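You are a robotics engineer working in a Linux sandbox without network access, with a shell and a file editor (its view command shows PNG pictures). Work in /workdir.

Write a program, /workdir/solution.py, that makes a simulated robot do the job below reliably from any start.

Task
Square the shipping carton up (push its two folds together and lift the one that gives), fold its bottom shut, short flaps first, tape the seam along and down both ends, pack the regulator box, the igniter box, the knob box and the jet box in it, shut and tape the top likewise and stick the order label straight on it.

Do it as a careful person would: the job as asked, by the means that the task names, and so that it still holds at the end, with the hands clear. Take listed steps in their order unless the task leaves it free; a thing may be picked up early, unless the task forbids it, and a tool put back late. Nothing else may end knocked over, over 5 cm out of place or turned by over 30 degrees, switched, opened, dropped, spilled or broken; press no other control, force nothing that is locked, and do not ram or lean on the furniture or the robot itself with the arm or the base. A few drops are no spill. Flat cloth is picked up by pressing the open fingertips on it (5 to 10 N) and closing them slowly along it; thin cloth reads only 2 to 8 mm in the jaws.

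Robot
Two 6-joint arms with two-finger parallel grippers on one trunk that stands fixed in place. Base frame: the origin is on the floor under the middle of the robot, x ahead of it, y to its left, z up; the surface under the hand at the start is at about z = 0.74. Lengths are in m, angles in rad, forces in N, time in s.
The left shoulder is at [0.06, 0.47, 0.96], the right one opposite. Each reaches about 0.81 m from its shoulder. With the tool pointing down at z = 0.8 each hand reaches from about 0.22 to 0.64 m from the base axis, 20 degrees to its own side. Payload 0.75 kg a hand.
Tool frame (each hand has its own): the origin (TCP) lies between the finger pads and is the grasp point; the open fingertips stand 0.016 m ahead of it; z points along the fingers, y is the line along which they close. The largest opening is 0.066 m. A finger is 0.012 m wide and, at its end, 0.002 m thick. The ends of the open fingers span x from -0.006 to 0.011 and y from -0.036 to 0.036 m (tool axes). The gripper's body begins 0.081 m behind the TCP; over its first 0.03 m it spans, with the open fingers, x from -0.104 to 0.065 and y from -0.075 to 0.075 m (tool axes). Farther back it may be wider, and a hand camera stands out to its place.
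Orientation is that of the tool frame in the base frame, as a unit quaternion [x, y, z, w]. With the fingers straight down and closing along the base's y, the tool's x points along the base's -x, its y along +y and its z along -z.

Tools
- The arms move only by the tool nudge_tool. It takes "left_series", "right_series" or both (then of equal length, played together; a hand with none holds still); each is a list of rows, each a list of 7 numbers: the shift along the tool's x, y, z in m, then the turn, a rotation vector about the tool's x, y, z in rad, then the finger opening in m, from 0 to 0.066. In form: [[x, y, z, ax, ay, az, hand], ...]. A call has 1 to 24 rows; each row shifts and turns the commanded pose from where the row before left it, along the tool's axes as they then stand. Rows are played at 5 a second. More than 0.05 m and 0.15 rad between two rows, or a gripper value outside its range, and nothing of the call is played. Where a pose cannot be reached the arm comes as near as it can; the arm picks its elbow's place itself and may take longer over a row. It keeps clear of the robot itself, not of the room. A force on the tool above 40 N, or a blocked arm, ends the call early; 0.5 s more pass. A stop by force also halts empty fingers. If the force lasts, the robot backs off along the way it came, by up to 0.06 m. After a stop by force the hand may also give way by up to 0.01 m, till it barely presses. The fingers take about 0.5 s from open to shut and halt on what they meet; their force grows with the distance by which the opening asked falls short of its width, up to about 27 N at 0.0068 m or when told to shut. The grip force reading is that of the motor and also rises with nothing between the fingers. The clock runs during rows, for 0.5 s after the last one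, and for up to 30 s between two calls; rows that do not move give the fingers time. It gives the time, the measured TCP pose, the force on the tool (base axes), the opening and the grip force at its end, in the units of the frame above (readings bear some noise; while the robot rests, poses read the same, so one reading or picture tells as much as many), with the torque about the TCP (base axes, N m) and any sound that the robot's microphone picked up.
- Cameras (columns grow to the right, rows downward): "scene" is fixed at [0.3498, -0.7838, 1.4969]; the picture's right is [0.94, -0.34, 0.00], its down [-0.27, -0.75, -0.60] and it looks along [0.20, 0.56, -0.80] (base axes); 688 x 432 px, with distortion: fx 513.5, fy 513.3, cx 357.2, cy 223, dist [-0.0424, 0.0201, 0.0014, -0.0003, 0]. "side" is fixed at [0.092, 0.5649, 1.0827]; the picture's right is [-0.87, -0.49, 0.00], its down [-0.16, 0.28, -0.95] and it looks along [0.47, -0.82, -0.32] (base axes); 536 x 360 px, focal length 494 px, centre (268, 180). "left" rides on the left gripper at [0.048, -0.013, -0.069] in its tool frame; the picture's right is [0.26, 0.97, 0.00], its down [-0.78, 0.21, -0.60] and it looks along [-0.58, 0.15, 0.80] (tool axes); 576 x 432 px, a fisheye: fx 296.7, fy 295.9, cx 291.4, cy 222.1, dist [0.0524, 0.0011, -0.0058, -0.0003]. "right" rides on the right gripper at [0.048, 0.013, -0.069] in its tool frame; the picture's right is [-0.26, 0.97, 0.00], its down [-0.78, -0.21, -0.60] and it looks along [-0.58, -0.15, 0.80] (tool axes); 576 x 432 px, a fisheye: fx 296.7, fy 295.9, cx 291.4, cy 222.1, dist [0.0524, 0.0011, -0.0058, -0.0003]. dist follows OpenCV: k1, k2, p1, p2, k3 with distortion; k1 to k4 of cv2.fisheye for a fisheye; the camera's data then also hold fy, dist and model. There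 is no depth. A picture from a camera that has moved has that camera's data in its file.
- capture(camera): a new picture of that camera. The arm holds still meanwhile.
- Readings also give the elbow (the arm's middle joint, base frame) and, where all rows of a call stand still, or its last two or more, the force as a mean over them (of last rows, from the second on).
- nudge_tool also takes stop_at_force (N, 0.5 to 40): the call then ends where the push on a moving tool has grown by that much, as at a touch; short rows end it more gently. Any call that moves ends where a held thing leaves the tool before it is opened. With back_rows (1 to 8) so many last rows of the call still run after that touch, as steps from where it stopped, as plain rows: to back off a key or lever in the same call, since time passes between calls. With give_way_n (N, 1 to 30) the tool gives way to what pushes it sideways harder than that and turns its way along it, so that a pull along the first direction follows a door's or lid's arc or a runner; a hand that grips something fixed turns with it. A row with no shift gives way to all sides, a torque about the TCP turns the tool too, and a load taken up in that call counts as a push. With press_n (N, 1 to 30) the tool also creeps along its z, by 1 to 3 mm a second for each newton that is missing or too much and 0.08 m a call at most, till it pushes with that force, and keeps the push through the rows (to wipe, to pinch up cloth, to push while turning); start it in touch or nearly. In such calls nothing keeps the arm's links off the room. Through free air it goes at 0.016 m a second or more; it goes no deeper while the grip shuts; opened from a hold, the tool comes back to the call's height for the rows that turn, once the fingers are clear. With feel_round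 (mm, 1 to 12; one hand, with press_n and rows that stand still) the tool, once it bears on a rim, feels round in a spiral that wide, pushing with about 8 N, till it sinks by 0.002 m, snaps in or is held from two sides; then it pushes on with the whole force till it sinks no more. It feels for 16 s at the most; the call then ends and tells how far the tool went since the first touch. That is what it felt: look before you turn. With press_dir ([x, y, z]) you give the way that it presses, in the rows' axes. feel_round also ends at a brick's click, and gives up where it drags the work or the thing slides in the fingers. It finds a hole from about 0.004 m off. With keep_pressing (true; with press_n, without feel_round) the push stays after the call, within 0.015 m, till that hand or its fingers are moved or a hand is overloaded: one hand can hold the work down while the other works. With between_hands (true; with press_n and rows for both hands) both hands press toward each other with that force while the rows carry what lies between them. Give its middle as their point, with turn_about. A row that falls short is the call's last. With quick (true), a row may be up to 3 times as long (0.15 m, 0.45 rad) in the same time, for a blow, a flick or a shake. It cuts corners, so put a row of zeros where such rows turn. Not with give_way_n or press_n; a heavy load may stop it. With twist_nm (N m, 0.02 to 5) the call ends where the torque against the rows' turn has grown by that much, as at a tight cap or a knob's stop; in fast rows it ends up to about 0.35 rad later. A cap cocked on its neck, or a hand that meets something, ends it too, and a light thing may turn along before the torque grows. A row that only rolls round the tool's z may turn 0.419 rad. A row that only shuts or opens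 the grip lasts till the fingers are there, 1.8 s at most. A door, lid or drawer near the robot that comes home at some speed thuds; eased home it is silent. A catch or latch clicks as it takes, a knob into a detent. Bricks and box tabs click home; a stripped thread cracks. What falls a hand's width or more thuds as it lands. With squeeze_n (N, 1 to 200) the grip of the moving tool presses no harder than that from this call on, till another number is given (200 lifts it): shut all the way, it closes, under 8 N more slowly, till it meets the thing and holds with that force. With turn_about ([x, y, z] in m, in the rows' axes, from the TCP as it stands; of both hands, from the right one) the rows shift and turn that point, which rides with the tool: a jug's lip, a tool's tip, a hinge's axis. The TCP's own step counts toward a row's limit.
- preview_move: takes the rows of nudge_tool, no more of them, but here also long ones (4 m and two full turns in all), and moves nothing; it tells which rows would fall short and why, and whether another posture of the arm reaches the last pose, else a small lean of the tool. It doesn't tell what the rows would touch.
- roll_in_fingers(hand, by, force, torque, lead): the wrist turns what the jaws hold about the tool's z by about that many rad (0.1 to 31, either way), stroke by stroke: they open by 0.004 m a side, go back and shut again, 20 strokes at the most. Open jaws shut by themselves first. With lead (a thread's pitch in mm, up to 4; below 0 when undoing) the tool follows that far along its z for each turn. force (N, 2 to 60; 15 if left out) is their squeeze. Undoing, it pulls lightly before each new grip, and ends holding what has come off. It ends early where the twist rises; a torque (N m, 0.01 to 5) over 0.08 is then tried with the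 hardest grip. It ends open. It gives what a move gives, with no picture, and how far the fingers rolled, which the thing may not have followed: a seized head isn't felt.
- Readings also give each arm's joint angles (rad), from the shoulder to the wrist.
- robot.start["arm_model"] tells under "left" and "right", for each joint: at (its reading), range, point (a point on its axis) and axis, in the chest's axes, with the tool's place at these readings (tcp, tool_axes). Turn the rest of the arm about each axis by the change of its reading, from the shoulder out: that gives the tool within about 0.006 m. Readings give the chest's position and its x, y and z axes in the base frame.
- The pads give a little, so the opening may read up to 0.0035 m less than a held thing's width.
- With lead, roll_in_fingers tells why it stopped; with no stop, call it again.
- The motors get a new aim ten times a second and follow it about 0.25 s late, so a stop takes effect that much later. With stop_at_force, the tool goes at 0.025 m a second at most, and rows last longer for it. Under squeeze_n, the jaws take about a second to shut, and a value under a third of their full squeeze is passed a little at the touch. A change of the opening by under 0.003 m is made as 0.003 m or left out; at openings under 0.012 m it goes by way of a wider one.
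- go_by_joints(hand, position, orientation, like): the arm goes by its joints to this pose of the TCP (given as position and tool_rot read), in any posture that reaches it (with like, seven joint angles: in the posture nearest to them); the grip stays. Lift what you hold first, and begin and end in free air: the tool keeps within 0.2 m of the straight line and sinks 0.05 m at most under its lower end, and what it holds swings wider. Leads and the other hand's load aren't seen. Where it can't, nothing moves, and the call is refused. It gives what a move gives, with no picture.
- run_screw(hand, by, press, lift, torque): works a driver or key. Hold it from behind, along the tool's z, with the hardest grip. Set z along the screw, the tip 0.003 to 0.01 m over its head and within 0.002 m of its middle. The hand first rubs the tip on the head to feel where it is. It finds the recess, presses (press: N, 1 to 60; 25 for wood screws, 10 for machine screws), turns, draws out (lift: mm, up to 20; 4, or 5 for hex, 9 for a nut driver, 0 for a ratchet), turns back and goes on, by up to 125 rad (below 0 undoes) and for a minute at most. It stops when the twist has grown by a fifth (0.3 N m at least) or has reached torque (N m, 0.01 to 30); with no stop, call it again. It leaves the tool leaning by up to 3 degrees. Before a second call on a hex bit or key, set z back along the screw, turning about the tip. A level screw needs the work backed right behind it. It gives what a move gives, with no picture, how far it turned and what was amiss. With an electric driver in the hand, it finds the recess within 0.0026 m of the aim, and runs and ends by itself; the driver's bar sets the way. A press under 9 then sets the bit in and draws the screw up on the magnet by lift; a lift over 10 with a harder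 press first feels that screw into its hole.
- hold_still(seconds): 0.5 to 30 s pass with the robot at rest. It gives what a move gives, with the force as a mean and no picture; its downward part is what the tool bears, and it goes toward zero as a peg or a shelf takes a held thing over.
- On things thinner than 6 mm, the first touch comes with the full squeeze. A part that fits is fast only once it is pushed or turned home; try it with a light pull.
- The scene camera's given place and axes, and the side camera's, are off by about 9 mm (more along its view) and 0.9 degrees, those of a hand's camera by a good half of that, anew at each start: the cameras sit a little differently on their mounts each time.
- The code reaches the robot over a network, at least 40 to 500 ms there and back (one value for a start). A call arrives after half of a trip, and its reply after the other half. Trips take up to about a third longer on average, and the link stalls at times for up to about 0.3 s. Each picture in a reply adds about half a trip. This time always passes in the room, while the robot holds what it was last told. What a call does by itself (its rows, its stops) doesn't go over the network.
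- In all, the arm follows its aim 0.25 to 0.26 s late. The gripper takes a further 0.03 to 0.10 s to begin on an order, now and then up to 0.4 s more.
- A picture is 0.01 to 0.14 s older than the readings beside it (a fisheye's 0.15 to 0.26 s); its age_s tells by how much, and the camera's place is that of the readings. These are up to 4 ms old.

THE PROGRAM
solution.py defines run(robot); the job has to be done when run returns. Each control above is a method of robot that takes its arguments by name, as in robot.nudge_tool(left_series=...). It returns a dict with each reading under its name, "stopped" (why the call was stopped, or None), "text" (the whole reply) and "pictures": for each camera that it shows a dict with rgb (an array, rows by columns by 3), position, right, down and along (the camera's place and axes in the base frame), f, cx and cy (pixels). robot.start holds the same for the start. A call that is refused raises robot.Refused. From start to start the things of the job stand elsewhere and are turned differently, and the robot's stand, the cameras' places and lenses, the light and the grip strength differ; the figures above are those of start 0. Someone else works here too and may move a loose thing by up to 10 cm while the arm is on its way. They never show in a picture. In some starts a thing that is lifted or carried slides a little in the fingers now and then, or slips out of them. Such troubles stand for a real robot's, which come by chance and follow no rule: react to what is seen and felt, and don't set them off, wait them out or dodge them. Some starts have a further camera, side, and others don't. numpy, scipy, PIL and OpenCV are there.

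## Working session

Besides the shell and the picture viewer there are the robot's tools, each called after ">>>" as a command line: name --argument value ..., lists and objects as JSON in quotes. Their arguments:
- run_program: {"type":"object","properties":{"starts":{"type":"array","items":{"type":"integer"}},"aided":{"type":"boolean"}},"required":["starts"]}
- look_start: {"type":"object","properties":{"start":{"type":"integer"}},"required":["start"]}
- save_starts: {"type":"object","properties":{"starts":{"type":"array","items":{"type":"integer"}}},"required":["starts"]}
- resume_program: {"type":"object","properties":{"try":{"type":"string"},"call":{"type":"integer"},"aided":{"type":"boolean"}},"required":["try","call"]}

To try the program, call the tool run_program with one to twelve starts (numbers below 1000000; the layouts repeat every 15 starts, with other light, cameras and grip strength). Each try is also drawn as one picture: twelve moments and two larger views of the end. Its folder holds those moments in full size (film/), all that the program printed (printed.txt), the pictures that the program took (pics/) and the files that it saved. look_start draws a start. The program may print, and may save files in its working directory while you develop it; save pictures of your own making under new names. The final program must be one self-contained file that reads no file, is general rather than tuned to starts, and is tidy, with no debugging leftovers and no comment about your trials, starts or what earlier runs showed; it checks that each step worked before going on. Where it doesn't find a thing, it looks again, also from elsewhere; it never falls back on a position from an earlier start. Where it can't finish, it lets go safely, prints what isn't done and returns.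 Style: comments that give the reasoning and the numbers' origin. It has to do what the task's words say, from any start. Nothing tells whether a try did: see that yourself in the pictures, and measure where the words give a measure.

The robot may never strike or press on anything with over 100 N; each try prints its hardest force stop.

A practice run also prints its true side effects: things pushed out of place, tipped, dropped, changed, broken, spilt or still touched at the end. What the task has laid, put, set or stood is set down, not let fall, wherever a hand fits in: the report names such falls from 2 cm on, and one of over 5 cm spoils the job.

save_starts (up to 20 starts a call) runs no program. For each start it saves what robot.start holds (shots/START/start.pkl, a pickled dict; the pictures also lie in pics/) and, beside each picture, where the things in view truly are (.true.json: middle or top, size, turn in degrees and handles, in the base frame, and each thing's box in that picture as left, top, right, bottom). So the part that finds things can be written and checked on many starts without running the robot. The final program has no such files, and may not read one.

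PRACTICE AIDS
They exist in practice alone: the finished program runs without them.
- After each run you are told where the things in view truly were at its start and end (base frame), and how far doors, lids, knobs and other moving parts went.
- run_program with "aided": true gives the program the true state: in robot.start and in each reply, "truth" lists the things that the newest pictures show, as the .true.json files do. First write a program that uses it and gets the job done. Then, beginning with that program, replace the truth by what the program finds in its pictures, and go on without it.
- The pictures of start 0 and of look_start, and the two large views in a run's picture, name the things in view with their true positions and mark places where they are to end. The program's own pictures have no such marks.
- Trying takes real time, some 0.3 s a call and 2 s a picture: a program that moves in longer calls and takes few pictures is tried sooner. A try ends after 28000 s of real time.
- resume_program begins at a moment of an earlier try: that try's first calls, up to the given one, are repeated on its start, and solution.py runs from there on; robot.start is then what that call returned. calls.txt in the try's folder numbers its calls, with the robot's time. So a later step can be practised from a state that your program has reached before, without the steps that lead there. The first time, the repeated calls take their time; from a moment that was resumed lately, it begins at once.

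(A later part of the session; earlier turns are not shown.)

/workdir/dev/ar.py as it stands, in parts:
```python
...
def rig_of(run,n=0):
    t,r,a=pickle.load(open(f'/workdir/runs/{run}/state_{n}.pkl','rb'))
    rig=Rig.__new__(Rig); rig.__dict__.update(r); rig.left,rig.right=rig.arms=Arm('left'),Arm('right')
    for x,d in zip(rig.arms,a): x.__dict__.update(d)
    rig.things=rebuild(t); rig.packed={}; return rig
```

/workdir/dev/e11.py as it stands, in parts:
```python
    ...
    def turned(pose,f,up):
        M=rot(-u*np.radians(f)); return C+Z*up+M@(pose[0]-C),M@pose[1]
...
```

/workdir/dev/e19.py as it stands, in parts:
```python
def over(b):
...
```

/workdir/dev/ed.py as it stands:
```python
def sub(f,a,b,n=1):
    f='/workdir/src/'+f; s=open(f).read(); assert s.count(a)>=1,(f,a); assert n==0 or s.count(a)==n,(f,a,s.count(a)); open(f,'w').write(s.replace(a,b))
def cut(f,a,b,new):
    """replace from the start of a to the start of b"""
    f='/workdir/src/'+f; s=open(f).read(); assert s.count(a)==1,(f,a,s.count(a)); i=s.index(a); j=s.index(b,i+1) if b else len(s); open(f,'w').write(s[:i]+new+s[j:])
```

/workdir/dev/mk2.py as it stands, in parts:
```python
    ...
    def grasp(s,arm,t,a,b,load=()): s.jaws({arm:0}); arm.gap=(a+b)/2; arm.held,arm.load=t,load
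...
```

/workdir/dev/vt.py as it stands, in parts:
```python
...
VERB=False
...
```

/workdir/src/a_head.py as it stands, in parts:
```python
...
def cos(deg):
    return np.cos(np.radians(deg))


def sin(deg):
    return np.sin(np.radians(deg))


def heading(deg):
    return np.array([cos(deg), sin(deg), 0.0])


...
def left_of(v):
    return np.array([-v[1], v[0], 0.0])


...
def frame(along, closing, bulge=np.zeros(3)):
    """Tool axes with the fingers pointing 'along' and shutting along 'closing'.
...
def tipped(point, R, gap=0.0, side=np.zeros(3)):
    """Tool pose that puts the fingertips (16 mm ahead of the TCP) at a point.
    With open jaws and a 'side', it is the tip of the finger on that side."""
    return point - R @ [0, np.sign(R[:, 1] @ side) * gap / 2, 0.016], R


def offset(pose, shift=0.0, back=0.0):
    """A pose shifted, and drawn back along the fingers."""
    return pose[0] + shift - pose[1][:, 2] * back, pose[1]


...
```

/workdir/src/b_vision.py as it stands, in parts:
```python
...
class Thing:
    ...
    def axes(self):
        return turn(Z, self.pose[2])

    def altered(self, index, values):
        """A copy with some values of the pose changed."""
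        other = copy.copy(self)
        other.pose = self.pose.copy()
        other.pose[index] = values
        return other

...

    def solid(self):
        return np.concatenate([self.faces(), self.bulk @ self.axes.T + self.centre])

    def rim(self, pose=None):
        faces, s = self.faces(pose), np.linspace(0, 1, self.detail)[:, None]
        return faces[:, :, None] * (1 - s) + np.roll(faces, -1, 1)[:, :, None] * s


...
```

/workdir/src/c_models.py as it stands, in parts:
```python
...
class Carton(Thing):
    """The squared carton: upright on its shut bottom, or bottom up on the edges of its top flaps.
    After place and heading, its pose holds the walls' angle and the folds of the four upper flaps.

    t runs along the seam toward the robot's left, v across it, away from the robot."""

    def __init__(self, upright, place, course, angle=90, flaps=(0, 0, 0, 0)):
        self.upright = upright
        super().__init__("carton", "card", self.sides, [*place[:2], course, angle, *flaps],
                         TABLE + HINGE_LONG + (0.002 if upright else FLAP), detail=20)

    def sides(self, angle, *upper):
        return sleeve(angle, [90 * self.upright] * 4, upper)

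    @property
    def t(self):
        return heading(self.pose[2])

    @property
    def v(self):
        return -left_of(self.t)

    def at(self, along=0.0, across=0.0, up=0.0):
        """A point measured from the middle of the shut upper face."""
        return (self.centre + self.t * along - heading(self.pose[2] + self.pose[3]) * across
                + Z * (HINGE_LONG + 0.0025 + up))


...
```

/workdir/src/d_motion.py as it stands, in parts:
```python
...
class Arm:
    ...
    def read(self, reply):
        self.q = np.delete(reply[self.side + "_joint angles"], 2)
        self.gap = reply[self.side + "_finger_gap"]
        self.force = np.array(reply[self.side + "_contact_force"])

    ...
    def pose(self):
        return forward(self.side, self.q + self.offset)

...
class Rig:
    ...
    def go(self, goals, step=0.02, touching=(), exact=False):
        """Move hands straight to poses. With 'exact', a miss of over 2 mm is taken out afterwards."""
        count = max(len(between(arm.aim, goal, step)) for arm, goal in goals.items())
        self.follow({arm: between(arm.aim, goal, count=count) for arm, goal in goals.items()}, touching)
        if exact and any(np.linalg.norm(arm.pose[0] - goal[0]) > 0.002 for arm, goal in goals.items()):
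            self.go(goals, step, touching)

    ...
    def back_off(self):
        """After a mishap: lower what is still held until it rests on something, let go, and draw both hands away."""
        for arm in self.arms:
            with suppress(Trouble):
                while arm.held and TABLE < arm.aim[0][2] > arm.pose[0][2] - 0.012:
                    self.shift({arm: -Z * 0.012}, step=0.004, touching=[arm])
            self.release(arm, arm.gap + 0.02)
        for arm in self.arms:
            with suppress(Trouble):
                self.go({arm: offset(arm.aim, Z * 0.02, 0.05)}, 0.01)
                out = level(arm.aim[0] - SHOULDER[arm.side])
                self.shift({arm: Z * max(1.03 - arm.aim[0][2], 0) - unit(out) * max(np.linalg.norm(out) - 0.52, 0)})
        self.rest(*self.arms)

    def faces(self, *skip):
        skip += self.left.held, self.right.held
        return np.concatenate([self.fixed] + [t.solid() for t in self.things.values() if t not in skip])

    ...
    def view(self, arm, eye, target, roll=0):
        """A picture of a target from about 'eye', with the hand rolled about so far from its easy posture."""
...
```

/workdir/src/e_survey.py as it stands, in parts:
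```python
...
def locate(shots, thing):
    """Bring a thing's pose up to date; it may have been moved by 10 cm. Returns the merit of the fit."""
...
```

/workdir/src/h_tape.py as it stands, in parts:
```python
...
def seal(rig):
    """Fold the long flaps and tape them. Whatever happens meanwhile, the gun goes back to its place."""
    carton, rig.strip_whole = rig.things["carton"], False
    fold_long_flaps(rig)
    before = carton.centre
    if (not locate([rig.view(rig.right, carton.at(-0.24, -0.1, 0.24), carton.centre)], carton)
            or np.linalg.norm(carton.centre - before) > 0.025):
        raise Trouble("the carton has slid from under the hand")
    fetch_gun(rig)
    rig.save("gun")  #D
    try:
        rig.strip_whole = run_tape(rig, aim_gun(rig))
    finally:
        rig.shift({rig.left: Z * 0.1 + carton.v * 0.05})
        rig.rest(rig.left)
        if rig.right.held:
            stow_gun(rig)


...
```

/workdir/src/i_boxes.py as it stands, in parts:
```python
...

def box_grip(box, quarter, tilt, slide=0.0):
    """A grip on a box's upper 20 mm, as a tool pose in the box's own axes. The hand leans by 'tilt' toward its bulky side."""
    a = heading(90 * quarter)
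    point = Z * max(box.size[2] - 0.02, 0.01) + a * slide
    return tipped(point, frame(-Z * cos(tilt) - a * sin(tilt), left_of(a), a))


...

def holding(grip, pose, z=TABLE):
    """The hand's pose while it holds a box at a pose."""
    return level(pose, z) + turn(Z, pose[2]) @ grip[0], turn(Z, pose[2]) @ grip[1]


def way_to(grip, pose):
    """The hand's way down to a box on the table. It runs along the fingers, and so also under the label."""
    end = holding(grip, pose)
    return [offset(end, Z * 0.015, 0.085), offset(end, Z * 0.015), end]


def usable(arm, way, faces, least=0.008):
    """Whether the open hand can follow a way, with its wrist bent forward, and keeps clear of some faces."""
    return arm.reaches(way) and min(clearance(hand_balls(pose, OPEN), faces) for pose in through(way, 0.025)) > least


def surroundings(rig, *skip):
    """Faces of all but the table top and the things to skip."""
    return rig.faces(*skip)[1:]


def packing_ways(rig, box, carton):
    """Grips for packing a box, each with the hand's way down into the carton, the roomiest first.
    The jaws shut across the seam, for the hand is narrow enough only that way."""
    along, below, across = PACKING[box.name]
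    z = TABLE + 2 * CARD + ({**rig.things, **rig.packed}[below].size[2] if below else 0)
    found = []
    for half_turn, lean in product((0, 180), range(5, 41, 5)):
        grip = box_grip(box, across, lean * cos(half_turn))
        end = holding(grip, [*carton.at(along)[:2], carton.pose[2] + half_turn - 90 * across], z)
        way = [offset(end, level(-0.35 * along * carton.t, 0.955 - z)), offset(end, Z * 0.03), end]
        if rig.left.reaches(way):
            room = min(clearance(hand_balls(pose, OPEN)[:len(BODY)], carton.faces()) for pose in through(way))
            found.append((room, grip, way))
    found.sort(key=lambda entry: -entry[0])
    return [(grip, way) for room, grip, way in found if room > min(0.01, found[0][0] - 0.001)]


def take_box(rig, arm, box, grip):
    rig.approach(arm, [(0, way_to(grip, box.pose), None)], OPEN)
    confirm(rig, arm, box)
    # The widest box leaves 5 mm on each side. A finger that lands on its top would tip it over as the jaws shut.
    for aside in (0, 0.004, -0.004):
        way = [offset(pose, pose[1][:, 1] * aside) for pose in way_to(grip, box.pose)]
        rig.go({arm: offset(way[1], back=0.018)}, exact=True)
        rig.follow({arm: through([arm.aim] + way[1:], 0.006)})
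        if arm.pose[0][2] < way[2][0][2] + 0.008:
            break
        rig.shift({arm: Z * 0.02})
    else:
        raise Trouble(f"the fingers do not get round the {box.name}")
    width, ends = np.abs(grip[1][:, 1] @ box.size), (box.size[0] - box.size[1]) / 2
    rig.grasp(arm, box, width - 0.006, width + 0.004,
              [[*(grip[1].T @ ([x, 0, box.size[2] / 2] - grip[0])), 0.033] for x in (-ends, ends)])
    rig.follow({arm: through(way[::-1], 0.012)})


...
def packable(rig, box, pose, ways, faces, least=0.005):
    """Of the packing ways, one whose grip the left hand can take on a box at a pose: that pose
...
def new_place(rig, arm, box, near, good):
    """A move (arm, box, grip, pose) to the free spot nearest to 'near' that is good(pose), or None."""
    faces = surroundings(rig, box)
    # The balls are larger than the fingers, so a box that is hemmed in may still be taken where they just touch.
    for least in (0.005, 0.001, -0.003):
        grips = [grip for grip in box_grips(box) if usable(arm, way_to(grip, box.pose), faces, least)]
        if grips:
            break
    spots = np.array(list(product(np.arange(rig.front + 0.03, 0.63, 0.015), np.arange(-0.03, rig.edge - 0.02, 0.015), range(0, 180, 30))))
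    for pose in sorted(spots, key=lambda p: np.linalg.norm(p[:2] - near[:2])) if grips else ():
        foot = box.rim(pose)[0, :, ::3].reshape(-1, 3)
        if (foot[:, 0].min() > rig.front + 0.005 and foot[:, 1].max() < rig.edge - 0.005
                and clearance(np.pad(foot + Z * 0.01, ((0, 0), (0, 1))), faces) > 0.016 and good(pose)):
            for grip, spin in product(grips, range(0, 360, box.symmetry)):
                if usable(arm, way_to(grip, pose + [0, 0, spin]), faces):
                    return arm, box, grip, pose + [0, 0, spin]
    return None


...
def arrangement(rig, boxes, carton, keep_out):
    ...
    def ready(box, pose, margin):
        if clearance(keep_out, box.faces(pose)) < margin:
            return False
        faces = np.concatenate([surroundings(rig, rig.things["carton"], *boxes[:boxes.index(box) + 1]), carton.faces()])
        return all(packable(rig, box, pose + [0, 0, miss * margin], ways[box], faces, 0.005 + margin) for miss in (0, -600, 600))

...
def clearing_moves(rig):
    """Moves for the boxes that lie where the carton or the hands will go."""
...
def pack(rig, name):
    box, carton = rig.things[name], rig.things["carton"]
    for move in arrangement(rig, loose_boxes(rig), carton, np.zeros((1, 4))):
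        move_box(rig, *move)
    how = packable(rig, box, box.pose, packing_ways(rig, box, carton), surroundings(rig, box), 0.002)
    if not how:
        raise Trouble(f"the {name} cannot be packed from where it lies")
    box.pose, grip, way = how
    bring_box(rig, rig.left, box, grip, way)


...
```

```bash
cd /workdir; RUN=099_start13 dev/lg . 170 | awk '/STEP 8/,0' | grep -v 'shot' | cut -c1-150 | head -64
```

```text
STEP 8 place it for packing
travel right [1 0.4 1.2 0 1.5 -0.1] [0 0 0] 0.003
707 r [0.335 -0.086 0.984] miss [2 -2 0] [-1 0 0] F [-5 -7 -2] g 49.9
710 r [0.33 -0.082 0.905] miss [-3 1 0] [0 0 0] F [2 0 4] g 49.9
711 r [0.332 -0.084 0.903] miss [1 0 -2] [0 0 0] F [2 2 2] g 49.9
jaws [('r', 2.6)]
 ~ 718 carton [-15 96 1] 69
 ~ 722 carton [-35 90 0] 10
722 r [0.34 -0.105 0.918] miss [0 -1 -1] [-1 0 0] F [-5 -8 -2] g 2.6
 ~ 724 carton [6 9 -1] 0
724 r [0.34 -0.102 0.902] miss [0 2 -1] [0 0 0] F [1 2 11] g 2.6
jaws [('r', 39.7)]
727 r [0.341 -0.101 0.981] miss [0 1 -2] [0 0 0] F [0 -1 -4] g 39.7
travel left [0.7 0 1.7 0.4 1.1 -0.4] [0 0 0] 0.038
729 l [0.323 0.143 1.028] miss [-1 -2 1] [0 0 0] F [6 -6 2] g 65.6
travel right [0.5 -0.1 1.9 0.4 1.2 -0.5] [0 0 0] 0.017
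734 r [0.325 -0.217 1.025] miss [-1 -1 -1] [0 0 0] F [5 4 2] g 65.6
 locate carton [0.82 230] [0.39 -0.032 141.282 92.898 -0.322 1.992 0.911 -0.415] moved [-0.446 2.973 -0.718]
 locate carton [0.72 197] [0.392 -0.035 141.114 90.009 -0.178 2.232 0.869 -0.373] moved [2.382 0.359 -0.886]
 scores [178 122]
 flaps [93 -1 2 1 0]
 >> truth [0.449, 0.03, 0.792] -39.0 90 bbf=90 lbf=91 lw=88 rw=88
SAVED 8 099_start13 call 301
STEP 9 open its top wide
travel left [0.9 0.5 1.2 0 1 0.3] [0 0 0] 0.008
740 l [0.426 0.034 0.977] miss [0 2 -1] [0 0 0] F [-5 7 -2] g 0.0
travel right [0.7 0.5 1.3 0.4 1.5 -1.8] [0 0 0] 0.007
743 r [0.354 -0.095 0.979] miss [1 0 1] [0 0 0] F [-6 -5 -1] g 0.0
745 l [0.424 0.03 0.919] miss [-2 -1 1] [0 0 0] F [1 -1 3] g 0.0
745 r [0.353 -0.092 0.919] miss [1 3 1] [1 0 0] F [2 2 4] g 0.0
746 l [0.425 0.03 0.917] miss [-1 -2 -1] [0 0 0] F [-6 6 -1] g 0.0
746 r [0.353 -0.097 0.917] miss [-1 -2 -2] [-1 0 0] F [8 8 0] g 0.0
 ~ 751 carton [-1 -4 -1] -2; btf -3>-51; ftf -1>-52
751 l [0.463 0.074 0.898] miss [-5 -10 7] [-1 0 -1] F [-2 -4 5] g 0.0
751 r [0.312 -0.142 0.899] miss [1 5 9] [1 -1 0] F [7 9 6] g 0.0
 >> -58 [0.449, 0.023, 0.792] -42.0 90 bbf=90 btf=-51 fbf=90 ftf=-52 lw=88
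 ~ 755 btf -51>-24; ftf -52>-25
755 l [0.441 0.049 0.92] miss [3 2 0] [0 0 0] F [-3 4 1] g 0.0
755 r [0.341 -0.111 0.919] miss [0 0 -1] [0 0 0] F [-6 -6 -1] g 0.0
 >> -5 [0.449, 0.024, 0.792] -42.0 90 bbf=90 btf=-24 fbf=90 ftf=-25 lw=88 rw=88
757 l [0.44 0.048 1] miss [1 1 0] [0 0 0] F [-1 0 -4] g 0.0
757 r [0.34 -0.111 0.998] miss [-1 1 -2] [0 0 0] F [-1 1 -4] g 0.0
travel left [0.7 0 1.7 0.4 1.1 -0.4] [0 0 0] 0.034
759 l [0.323 0.147 1.025] miss [-1 -1 -2] [0 0 1] F [6 -5 0] g 65.6
travel right [0.6 -0.1 1.9 0.4 1.2 -0.5] [0 0 0] 0.032
764 r [0.325 -0.213 1.027] miss [0 0 2] [0 0 0] F [6 3 1] g 65.8
 locate carton [0.68 226] [0.387 -0.037 138.874 93.17 -14.936 1.703 -22.946 0.363] moved [-2.124 -5.114 -2.313]
 locate carton [0.57 169] [0.389 -0.032 141.187 93.026 0 1.983 0 -0.338] moved [0 0 0]
 scores [121 0]
 flaps [93 -13 2 -23 0]
 >> truth [0.449, 0.024, 0.792] -42.0 90 bbf=90 btf=-24 ftf=-25 lbf=90 lw=88 rw=88
SAVED 9 099_start13 call 314
STEP 10 pack the regulator box
arrangement 0 0 0
travel right [-0.1 -0.5 1.7 0 1.3 0] [0 0 0] 0.063
772 r [0.368 -0.495 1.196] miss [1 -6 -5] [1 0 0] F [0 1 -4] g 65.8
travel left [0.6 0.7 1.2 0.3 1.6 0.6] [-0.3 0 0] 0.004
775 l [0.408 0.162 0.868] miss [2 -3 4] [0 0 0] F [-8 6 -1] g 65.4
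 locate regulator box [0.89 40] [0.364 0.164 -0.368] moved [0.36 -0.347 0.159]
 ~ 779 carton [-46 -47 -6] 9; ftf -22>-29
779 l [0.379 0.164 0.804] miss [0 0 0] [0 0 0] F [2 0 4] g 65.6
 ~ 781 carton [-22 -43 6] 4
781 l [0.37 0.166 0.77] miss [-2 1 -3] [1 0 0] F [2 0 2] g 65.6
jaws [('l', 54.6)]
```

```bash
cd /workdir; RUN=099_start11 dev/lg . 170 | awk '/STEP 6/,/AGAIN/' | grep -v 'shot' | cut -c1-150 | head -34; echo; RUN=099_start10 dev/lg . 170 | awk '/STEP 1/,0' | grep -v 'shot\|travel' | cut -c1-150 | tail -42
```

```text
STEP 6 shut and tape the bottom
travel left [0.9 0.5 1 0.1 1 0.2] [0 -0.1 0] 0.01
592 l [0.435 -0.011 1.066] miss [0 1 1] [0 0 0] F [-7 9 -4] g 40.3
travel right [0.4 0.2 1.4 0.6 1.6 -1.9] [0 -0.1 0] 0.01
596 r [0.385 -0.195 1.067] miss [-1 -2 2] [-1 0 0] F [6 2 1] g 39.8
598 l [0.438 -0.013 1.006] miss [3 -1 1] [0 0 0] F [2 -1 3] g 40.3
598 r [0.386 -0.192 1.003] miss [0 0 -2] [0 0 0] F [0 0 2] g 39.8
599 l [0.433 -0.012 1.003] miss [-1 0 -2] [1 0 0] F [7 -9 0] g 40.3
599 r [0.387 -0.192 1.008] miss [0 0 3] [0 0 0] F [1 0 -4] g 39.8
 ~ 603 carton [5 0 0] 1; bbf 1>31; fbf -1>41
603 l [0.411 -0.049 0.999] miss [12 6 6] [0 -1 1] F [-3 14 3] g 41.1
603 r [0.426 -0.152 0.994] miss [2 -4 1] [0 0 0] F [-8 -9 4] g 40.6
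 >> 40 [0.347, -0.157, 0.876] -39.0 90 bbf=31 fbf=41 lbf=95 lw=88 rbf=96 rw=88
 ~ 607 carton [4 5 0] 0; bbf 31>90; fbf 41>90
607 l [0.397 -0.065 0.948] miss [5 -3 13] [-1 -2 0] F [2 -4 10] g 40.3
607 r [0.435 -0.139 0.95] miss [5 1 15] [2 0 -1] F [7 -1 19] g 39.5
 >> 98 [0.351, -0.152, 0.876] -39.0 90 bbf=90 btf=5 fbf=90 lbf=93 lw=88 rbf=94 rw=88
609 l [0.388 -0.073 0.95] miss [5 -2 13] [-1 -2 0] F [-2 6 7] g 66.0
610 l [0.389 -0.078 0.946] miss [5 -2 14] [-1 -1 0] F [-4 10 5] g 66.0
 ~ 613 carton [-3 -4 0] 0
613 r [0.458 -0.18 1.027] miss [2 -1 -3] [0 0 0] F [-8 -3 -2] g 39.8
614 l [0.384 -0.08 0.947] miss [0 -7 21] [-2 -2 0] F [3 -8 8] g 66.0
 >> [0.348, -0.154, 0.876] -39.0 90 bbf=89 btf=3 fbf=88 lbf=91 lw=88 rbf=93 rw=88
travel right [0.1 0.5 0.9 0.8 2.1 -0.1] [0 0 0] 0.049
618 r [0.449 -0.287 1.101] miss [0 1 -3] [0 0 0] F [0 1 -2] g 65.8
 locate carton [0.5 65] [0.398 -0.09 140.025 89.009 90 90 90 90] moved [0 0 0]
MISHAP the carton has slid from under the hand
jaws [('l', 66.0)]
jaws [('r', 65.8)]
 ~ 626 carton [-16 16 0] 0; fbf 87>52; bbf 88>56
626 l [0.361 -0.056 0.985] miss [-1 -2 -1] [0 0 0] F [5 -9 1] g 66.0
628 l [0.319 0.019 1.031] miss [1 0 1] [0 0 0] F [4 -7 2] g 66.0
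630 r [0.471 -0.316 1.153] miss [-1 0 -2] [0 1 0] F [-1 1 -2] g 65.8
631 r [0.471 -0.318 1.152] miss [0 -1 -1] [0 0 0] F [11 0 4] g 65.8

 locate jet box [1 53] [0.557 0.071 -4.427] moved [0.996 -1.067 0.076]
 ~ 180 jet box [51 -70 0] 1
180 l [0.548 0.07 0.798] miss [0 -1 0] [0 0 0] F [-11 10 1] g 66.0
183 l [0.552 0.071 0.764] miss [0 1 -1] [0 0 0] F [-4 4 1] g 66.0
jaws [('l', 0.0)]
MISHAP the jet box was not gripped
jaws [('l', 20.0)]
jaws [('r', 66.0)]
191 l [0.536 0.072 0.828] miss [-3 0 -4] [0 1 0] F [12 -9 -2] g 20.0
194 l [0.458 0.137 1.029] miss [-2 -1 -1] [0 0 0] F [1 1 -3] g 20.0
197 r [0.333 -0.503 1.249] miss [-3 3 -1] [0 0 0] F [-3 0 -6] g 66.0
198 r [0.333 -0.503 1.249] miss [0 0 0] [0 0 0] F [-3 -1 -6] g 66.0
202 l [0.368 0.504 1.197] miss [1 3 -2] [-1 0 0] F [5 -2 6] g 20.0
203 r [0.361 -0.507 1.195] miss [0 -1 1] [0 0 0] F [5 0 5] g 66.0
206 l [0.377 0.224 0.991] miss [0 2 -2] [1 0 0] F [-6 6 -3] g 66.0
 locate regulator box [0.98 46] [0.347 0.166 0.107] moved [-3.056 0.523 -0.078]
 locate igniter box [0.98 51] [0.406 0.285 57.563] moved [0.311 1.165 -0.595]
 locate knob box [0.96 45] [0.313 0.241 90.53] moved [-0.098 -1.795 0.313]
 locate jet box [0.84 27] [0.605 0.003 -4.319] moved [48.103 -67.207 0.108]
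211 l [0.438 0.049 0.977] miss [3 -2 -1] [0 0 0] F [-7 9 -3] g 66.0
 sides jet box [0 0 40]
arrangement 0 8 1
arrangement 1 8 1
arrangement 2 8 1
arrangement 3 8 1
arrangement 4 8 1
arrangement 5 8 1
arrangement 6 8 1
arrangement 7 8 1
arrangement 8 8 1
arrangement 9 8 1
arrangement 10 8 1
arrangement 11 8 1
TROUBLE the boxes cannot be laid ready
jaws [('l', 66.0)]
jaws [('r', 66.0)]
247 l [0.42 0.048 1.045] miss [-3 0 1] [0 0 0] F [-7 12 -6] g 66.0
249 l [0.398 0.074 1.046] miss [0 0 1] [0 0 0] F [9 -10 4] g 66.0
251 r [0.334 -0.503 1.254] miss [1 -1 -2] [0 0 0] F [-4 0 -6] g 66.0
252 r [0.335 -0.503 1.256] miss [1 0 2] [0 0 0] F [-2 0 -6] g 66.0
256 l [0.37 0.505 1.196] miss [3 4 -3] [-1 0 0] F [4 1 5] g 66.0
258 r [0.361 -0.507 1.194] miss [0 0 0] [0 0 0] F [4 0 5] g 66.0
```

```bash
cd /workdir; RUN=099_start13 dev/lg . 170 | awk '/STEP 10/,0' | grep -v 'shot' | cut -c1-150 | sed -n 13,32p; RUN=099_start11 dev/lg 'shot|STEP|MISHAP|stopped.*force' 170 | awk '/STEP 6/,0' | cut -c1-100 | head -14;RUN=099_start11 dev/lg 'stopped.*force' 170; RUN=099_start14 dev/lg '~.*box' 170 | head -12;  RUN=098_start6 dev/lg '~.*box|left the' 170 | head -12
```

```text
 ~ 786 regulator box [36 1 93] 0
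786 l [0.406 0.167 0.862] miss [-1 3 -3] [0 1 0] F [-1 0 -6] g 54.6
travel left [1 0.8 0.6 -0.1 1.3 -2.8] [-0.3 -0.2 0] 0.004
 ~ 792 regulator box [117 -89 165] -159
 ~ 795 regulator box [-100 -141 -45] -62
795 l [0.415 -0.059 0.989] miss [1 1 1] [0 -1 0] F [-7 12 -6] g 54.7
796 l [0.415 -0.06 0.987] miss [1 1 -1] [0 0 0] F [-8 12 -7] g 54.6
 ~ 800 carton [-9 -48 -34] 5; regulator box [21 -19 -173] 0
800 l [0.434 -0.079 0.813] miss [3 -4 3] [0 -1 0] F [-1 1 0] g 54.6
801 l [0.433 -0.078 0.812] miss [2 -3 2] [0 0 0] F [9 -14 -4] g 54.6
 ~ 804 carton [-1 -27 -9] 11; regulator box [1 0 -17] 0; ftf -26>-19
804 l [0.434 -0.077 0.793] miss [3 -2 15] [-2 -1 0] F [0 -4 8] g 54.6
 >> regulator box [0.367, -0.145, 0.749] -11.0 9 bbf=90 btf=-27 fbf=90 ftf=-19 rbf=90 rw=88 ([0.443, -0.087, 0.778], 48.0, 0)
 ~ 806 carton [1 -6 0] 1; regulator box [0 -1 -5] 1; btf -27>-20
jaws [('l', 65.6)]
 ~ 810 carton [-15 -50 -1] 20; regulator box [-40 -28 -1] 20
810 l [0.411 -0.059 0.989] miss [-3 1 2] [0 0 0] F [-7 12 -4] g 65.6
travel left [0.7 0 1.7 0.4 1.1 -0.4] [0 0 0] 0.044
817 l [0.322 0.143 1.027] miss [1 1 0] [0 0 0] F [6 -5 2] g 65.6
travel right [0.5 -0.1 1.9 0.4 1.2 -0.5] [0 0 0] 0.064
STEP 6 shut and tape the bottom
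shot 40 right [0.15 0.51 0.92 0.8 2.1 -0.1]
MISHAP the carton has slid from under the hand
shot 41 left [0.83 0.16 1.35 0.3 1.34 -0.18]
shot 42 right [0.32 -0.16 1.78 0.5 1.46 -0.51]
shot 43 left [1.39 0.13 1.69 -0.56 1.04 0.72]
shot 44 right [0.22 0.65 0.98 0.81 1.81 -0.46]
shot 45 right [0.19 0.5 0.9 0.8 2.09 -0.12]
MISHAP the carton has slid from under the hand
shot 46 left [0.81 0.09 1.44 0.32 1.32 -0.2]
shot 47 right [0.43 -0.17 1.78 0.47 1.4 -0.48]
shot 48 left [1.47 0.34 1.4 -0.6 1.23 0.71]
shot 49 right [0.18 0.65 1 0.8 1.86 -0.4]
shot 50 right [0.06 0.74 0.71 1.15 2.12 1.1]
361 r [0.429 -0.345 0.771] miss [3 1 16] [0 -1 0] F [-2 -1 6] g 65.8 stopped in row 8 (right hand): the force on the tool passed its limit at 47 N (the reading
stopped in row 8 (right hand): the force on the tool passed its limit at 47 N (the readings are from after the stop); the commanded pose is now the measured one [array([0
361 r [0.429 -0.345 0.771] miss [0 0 0] [0 0 0] F [-2 -1 6] g 65.8 stopped in row 8 (right hand): the force on the tool passed its limit at 47 N (the reading
 ~ 126 igniter box [-1 0 97] 0
 ~ 130 igniter box [125 150 3] -135
 ~ 134 igniter box [0 0 -85] 0
 ~ 136 igniter box [1 1 -15] 0
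 ~ 149 knob box [-39 69 0] 0
 ~ 207 knob box [0 -1 97] 0
 ~ 211 knob box [124 127 6] -79; short heat tent [86 0 0] -1
 ~ 212 knob box [-1 -4 -5] 0
 ~ 213 knob box [3 3 0] 0
 ~ 216 knob box [-1 -5 -81] 0
 ~ 217 knob box [-1 5 -3] 0
 ~ 219 knob box [-1 -3 -14] 0
 ~ 122 igniter box [5 13 0] 3
122 l [0.346 0.096 0.856] miss [1 0 -10] [0 0 0] F [1 -3 1] g 0.0 stopped in row 11 (left hand): the held thing left the tool; the commanded pose is now the
stopped in row 11 (left hand): the held thing left the tool; the commanded pose is now the measured one [array([0.92, 0.52, 1.51, -0.04, 1.1 , 0.46])]
MISHAP stopped in row 11 (left hand): the held thing left the tool; the commanded pose is now the measured one
 ~ 167 igniter box [3 -2 98] -1
 ~ 169 igniter box [0 71 2] 22; rack post [0 50 0] 0
 ~ 172 igniter box [-2 2 -87] 0
 ~ 175 igniter box [-1 3 -15] 0
 ~ 195 knob box [-25 8 96] 0
 ~ 197 knob box [64 53 3] 50; rack post [0 50 0] 0
 ~ 198 knob box [-3 -2 -4] 0
 ~ 201 knob box [17 13 -85] 0
```

```bash
cd /workdir; cat > /tmp/e.py <<'E'
exec(open('/workdir/dev/ed.py').read())
sub('c_models.py','''    @property
    def t(self):''','''    def solid(self):
        """Splayed flaps are measured to 12 degrees only, and a touch from above tips the empty carton over."""
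        folds = self.pose[[4, 6]]
        return np.concatenate([self.faces(), self.altered([4, 6], np.where(folds < -8, np.minimum(folds - 6, -32), folds)).faces()])

    @property
    def t(self):''')
sub('i_boxes.py','*boxes[:boxes.index(box) + 1]), carton.faces()])','*boxes[:boxes.index(box) + 1]), carton.solid()])')
cut('i_boxes.py','def box_grip(','def holding(','''def box_grip(box, course, tilt, slide=0.0):
    """A grip on a box's upper 20 mm, as a tool pose in the box's own axes. The hand leans by 'tilt' toward its bulky side."""
    a = heading(course)
    point = Z * max(box.size[2] - 0.02, 0.01) + a * slide
    return tipped(point, frame(-Z * cos(tilt) - a * sin(tilt), left_of(a), a))


def breadth(box, closing):
    """How far apart the fingers, 12 mm wide, meet a box when they shut along a direction in its axes."""
    side = np.abs(closing[:2]).argmax()
    return (box.size[side] + 0.012 * abs(closing[1 - side])) / abs(closing[side])


def box_grips(box, skews=(0,)):
    """All grips that the jaws are wide enough for, the plainest first."""
    grips = [(abs(tilt) / 60 + abs(slide) * 20 + abs(skew) / 10, box_grip(box, 90 * quarter + skew, tilt, slide))
             for quarter, skew, tilt, slide in product(range(4), skews, (0, 15, -15, 30, -30, 45, -45, -53), (0, 0.022, -0.022))
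             if abs(slide) < box.size[quarter % 2] / 2 - 0.015]
    return [grip for _, grip in sorted(grips, key=lambda g: g[0]) if breadth(box, grip[1][:, 1]) < 0.061]


''')
sub('i_boxes.py','box_grip(box, across, lean * cos(half_turn))','box_grip(box, 90 * across, lean * cos(half_turn))')
sub('i_boxes.py','''    width, ends = np.abs(grip[1][:, 1] @ box.size), (box.size[0] - box.size[1]) / 2
    rig.grasp(arm, box, width - 0.006, width + 0.004,''','''    closing, ends = grip[1][:, 1], (box.size[0] - box.size[1]) / 2
    rig.grasp(arm, box, box.size[np.abs(closing).argmax()] - 0.006, breadth(box, closing) + 0.004,''')
sub('i_boxes.py','''    for least in (0.005, 0.001, -0.003):
        grips = [grip for grip in box_grips(box) if usable(arm, way_to(grip, box.pose), faces, least)]
''','''    # At the end of its reach the hand has to lean straight away from its shoulder, however the box is turned.
    for least, skews in product((0.005, 0.001, -0.003), ((0,), (15, -15, 30, -30))):
        grips = [grip for grip in box_grips(box, skews) if usable(arm, way_to(grip, box.pose), faces, least)]
''')
sub('i_boxes.py','''    how = packable(rig, box, box.pose, packing_ways(rig, box, carton), surroundings(rig, box), 0.002)
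''','''    ways, faces = packing_ways(rig, box, carton), surroundings(rig, box)
    how = next(filter(None, (packable(rig, box, box.pose, ways, faces, least) for least in (0.015, 0.008, 0.002))), None)
''')
sub('h_tape.py','''    before = carton.centre
    if (not locate([rig.view(rig.right, carton.at(-0.24, -0.1, 0.24), carton.centre)], carton)
            or np.linalg.norm(carton.centre - before) > 0.025):
''','''    before = carton.centre
    locate([rig.view(rig.right, carton.at(-0.24, -0.1, 0.24), carton.centre)], carton)
    if np.linalg.norm(carton.centre - before) > 0.025:
''')
sub('d_motion.py','''                self.go({arm: offset(arm.aim, Z * 0.02, 0.05)}, 0.01)
''','''                self.go({arm: offset(arm.pose, Z * 0.01)}, 0.01)   # A hand that still presses would drag along what it touches.
                self.go({arm: offset(arm.aim, Z * 0.01, 0.05)}, 0.01)
''')
E
python3 /tmp/e.py; dev/cfg None 99 dev/all.py; python3 dev/mk2.py '[0,11,13]' 13 'Gave|Mishap|TROUBLE|arrangement [^0]|park' 2>&1 | tail -30 | cut -c1-120; cat > /tmp/t.py <<'E'
exec(open('/workdir/dev/ar.py').read())
import time
rig=rig_of('099_start10'); VERB=True
for n,p in {'regulator box':(0.347,0.166,0.1),'knob box':(0.313,0.241,90.5),'jet box':(0.605,0.003,-4.3)}.items(): rig.things[n].pose=np.array(p)
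t=time.time()
for m in clearing_moves(rig): print(m[0].side,m[1].name,m[2][1].round(2).tolist(),m[3])
print(time.time()-t)
E
python3 /tmp/t.py; python3 dev/ss.py 099_start11 0.8 2 40 45
```

```text
   park regulator box left [   0.443    0.027 -109.   ] -> [ 0.364  0.21  30.   ]
   park igniter box left [ 0.352  0.095 84.   ] -> [ 0.529  0.195 60.   ]
   park knob box right [ 0.566 -0.071 -8.   ] -> [  0.439  -0.03  330.   ]
   park knob box left [  0.439  -0.03  330.   ] -> [  0.619   0.18  300.   ]
Traceback (most recent call last):
  File "/workdir/dev/mk2.py", line 38, in <module>
    for n in eval(sys.argv[1]): dry(n,int(sys.argv[2]),sys.argv[3] if len(sys.argv)>3 else '')
                                ~~~^^^^^^^^^^^^^^^^^^^^^^^^^^^^^^^^^^^^^^^^^^^^^^^^^^^^^^^^^^^
  File "/workdir/dev/mk2.py", line 36, in dry
    m=Mock(g); c=time.time(); g['run'](m); print('layout',n,'clock',round(m.t),'cpu',round(time.time()-c),'tight:',[l.sp
                              ~~~~~~~~^^^
  File "solution.py", line 2158, in run
    accomplish(rig, *entry)
    ~~~~~~~~~~^^^^^^^^^^^^^
  File "solution.py", line 2145, in accomplish
    if check(rig):
       ~~~~~^^^^^
  File "solution.py", line 1519, in short_flaps_in
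    down, up = (shot.silhouette(shot.pixels(carton.altered(index, angle).rim())) for angle in (folded.pose[index], 5))
    ^^^^^^^^
  File "solution.py", line 1519, in <genexpr>
    down, up = (shot.silhouette(shot.pixels(carton.altered(index, angle).rim())) for angle in (folded.pose[index], 5))
                ^^^^^^^^^^^^^^^
AttributeError: 'S' object has no attribute 'silhouette'
arrangement 0 1 0
left jet box [[0.61, -0.5, 0.61], [-0.35, -0.87, -0.35], [0.71, 0.0, -0.71]] [ 0.496  0.33  30.   ]
5.006993770599365
```

View /tmp/m.png

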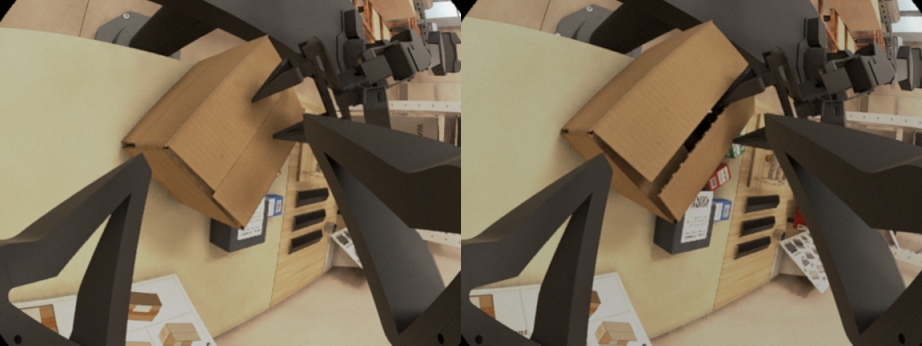

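```bash
cd /workdir; ls; ls src dev; wc -l src/*; cat dev/cfg; cat dev/sum
```

```text
__pycache__
dev
pics
runs
shots
solution.py
src
start0
dev:
L.py
all.py
ar.py
build
cal1.pkl
cal1.py
cal2.py
cal3.py
cal4.py
cal5.py
cam0.py
cfg
crop
e1.py
e10.py
e11.py
e12.py
e13.py
e14.py
e15.py
e16.py
e17.py
e18.py
e19.py
e2.py
e20.py
e21.py
e22.py
e23.py
e24.py
e25.py
e26.py
e27.py
e28.py
e29.py
e3.py
e30.py
e31.py
e32.py
e33.py
e34.py
e3b.py
e3c.py
e4.py
e5.py
e6.py
e7.py
e8.py
e9.py
ed.py
edges.json
gm1.py
gs.py
gun0.py
lg
lib0.py
lib1.py
map1.py
mk
mk2.py
mock.py
mont.py
pk1.py
pk2.py
pm
s1.py
scan.py
sf.py
ss.py
steps0.py
stow0.py
sum
sv.py
sv1.py
sv2.py
tp.py
tr.py
truths.pk
vis0.py
vt.py
x1.py
x2.py

src:
a_head.py
b_vision.py
c_models.py
d_motion.py
e_survey.py
f_erect.py
g_flaps.py
h_tape.py
i_boxes.py
j_label.py
y_run.py
   169 src/a_head.py
   309 src/b_vision.py
   125 src/c_models.py
   393 src/d_motion.py
   165 src/e_survey.py
   268 src/f_erect.py
   159 src/g_flaps.py
   196 src/h_tape.py
   257 src/i_boxes.py
    69 src/j_label.py
    57 src/y_run.py
  2167 total
#!/bin/bash
# cfg RESUME LAST [extra files]
cd /workdir; echo "RESUME, LAST = $1, $2  #D" > /tmp/cfg.py; shift; shift; dev/build /tmp/cfg.py "$@"
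#!/bin/bash
# sum RUN : mishaps of all starts of a run
cd /workdir; for d in runs/$1_*; do echo "== $d"; RUN=$(basename $d) dev/lg "STEP|MISHAP|AGAIN|TROUBLE|stroke|taped|askew|NO CHAIN|SAVED" 130 | awk '/^STEP/{s=$2; next} /^SAVED/{if($2!="gun")c=$2"@"$5; else g=$5; next} {print "[" s " from " c "] " $0}'; done
```

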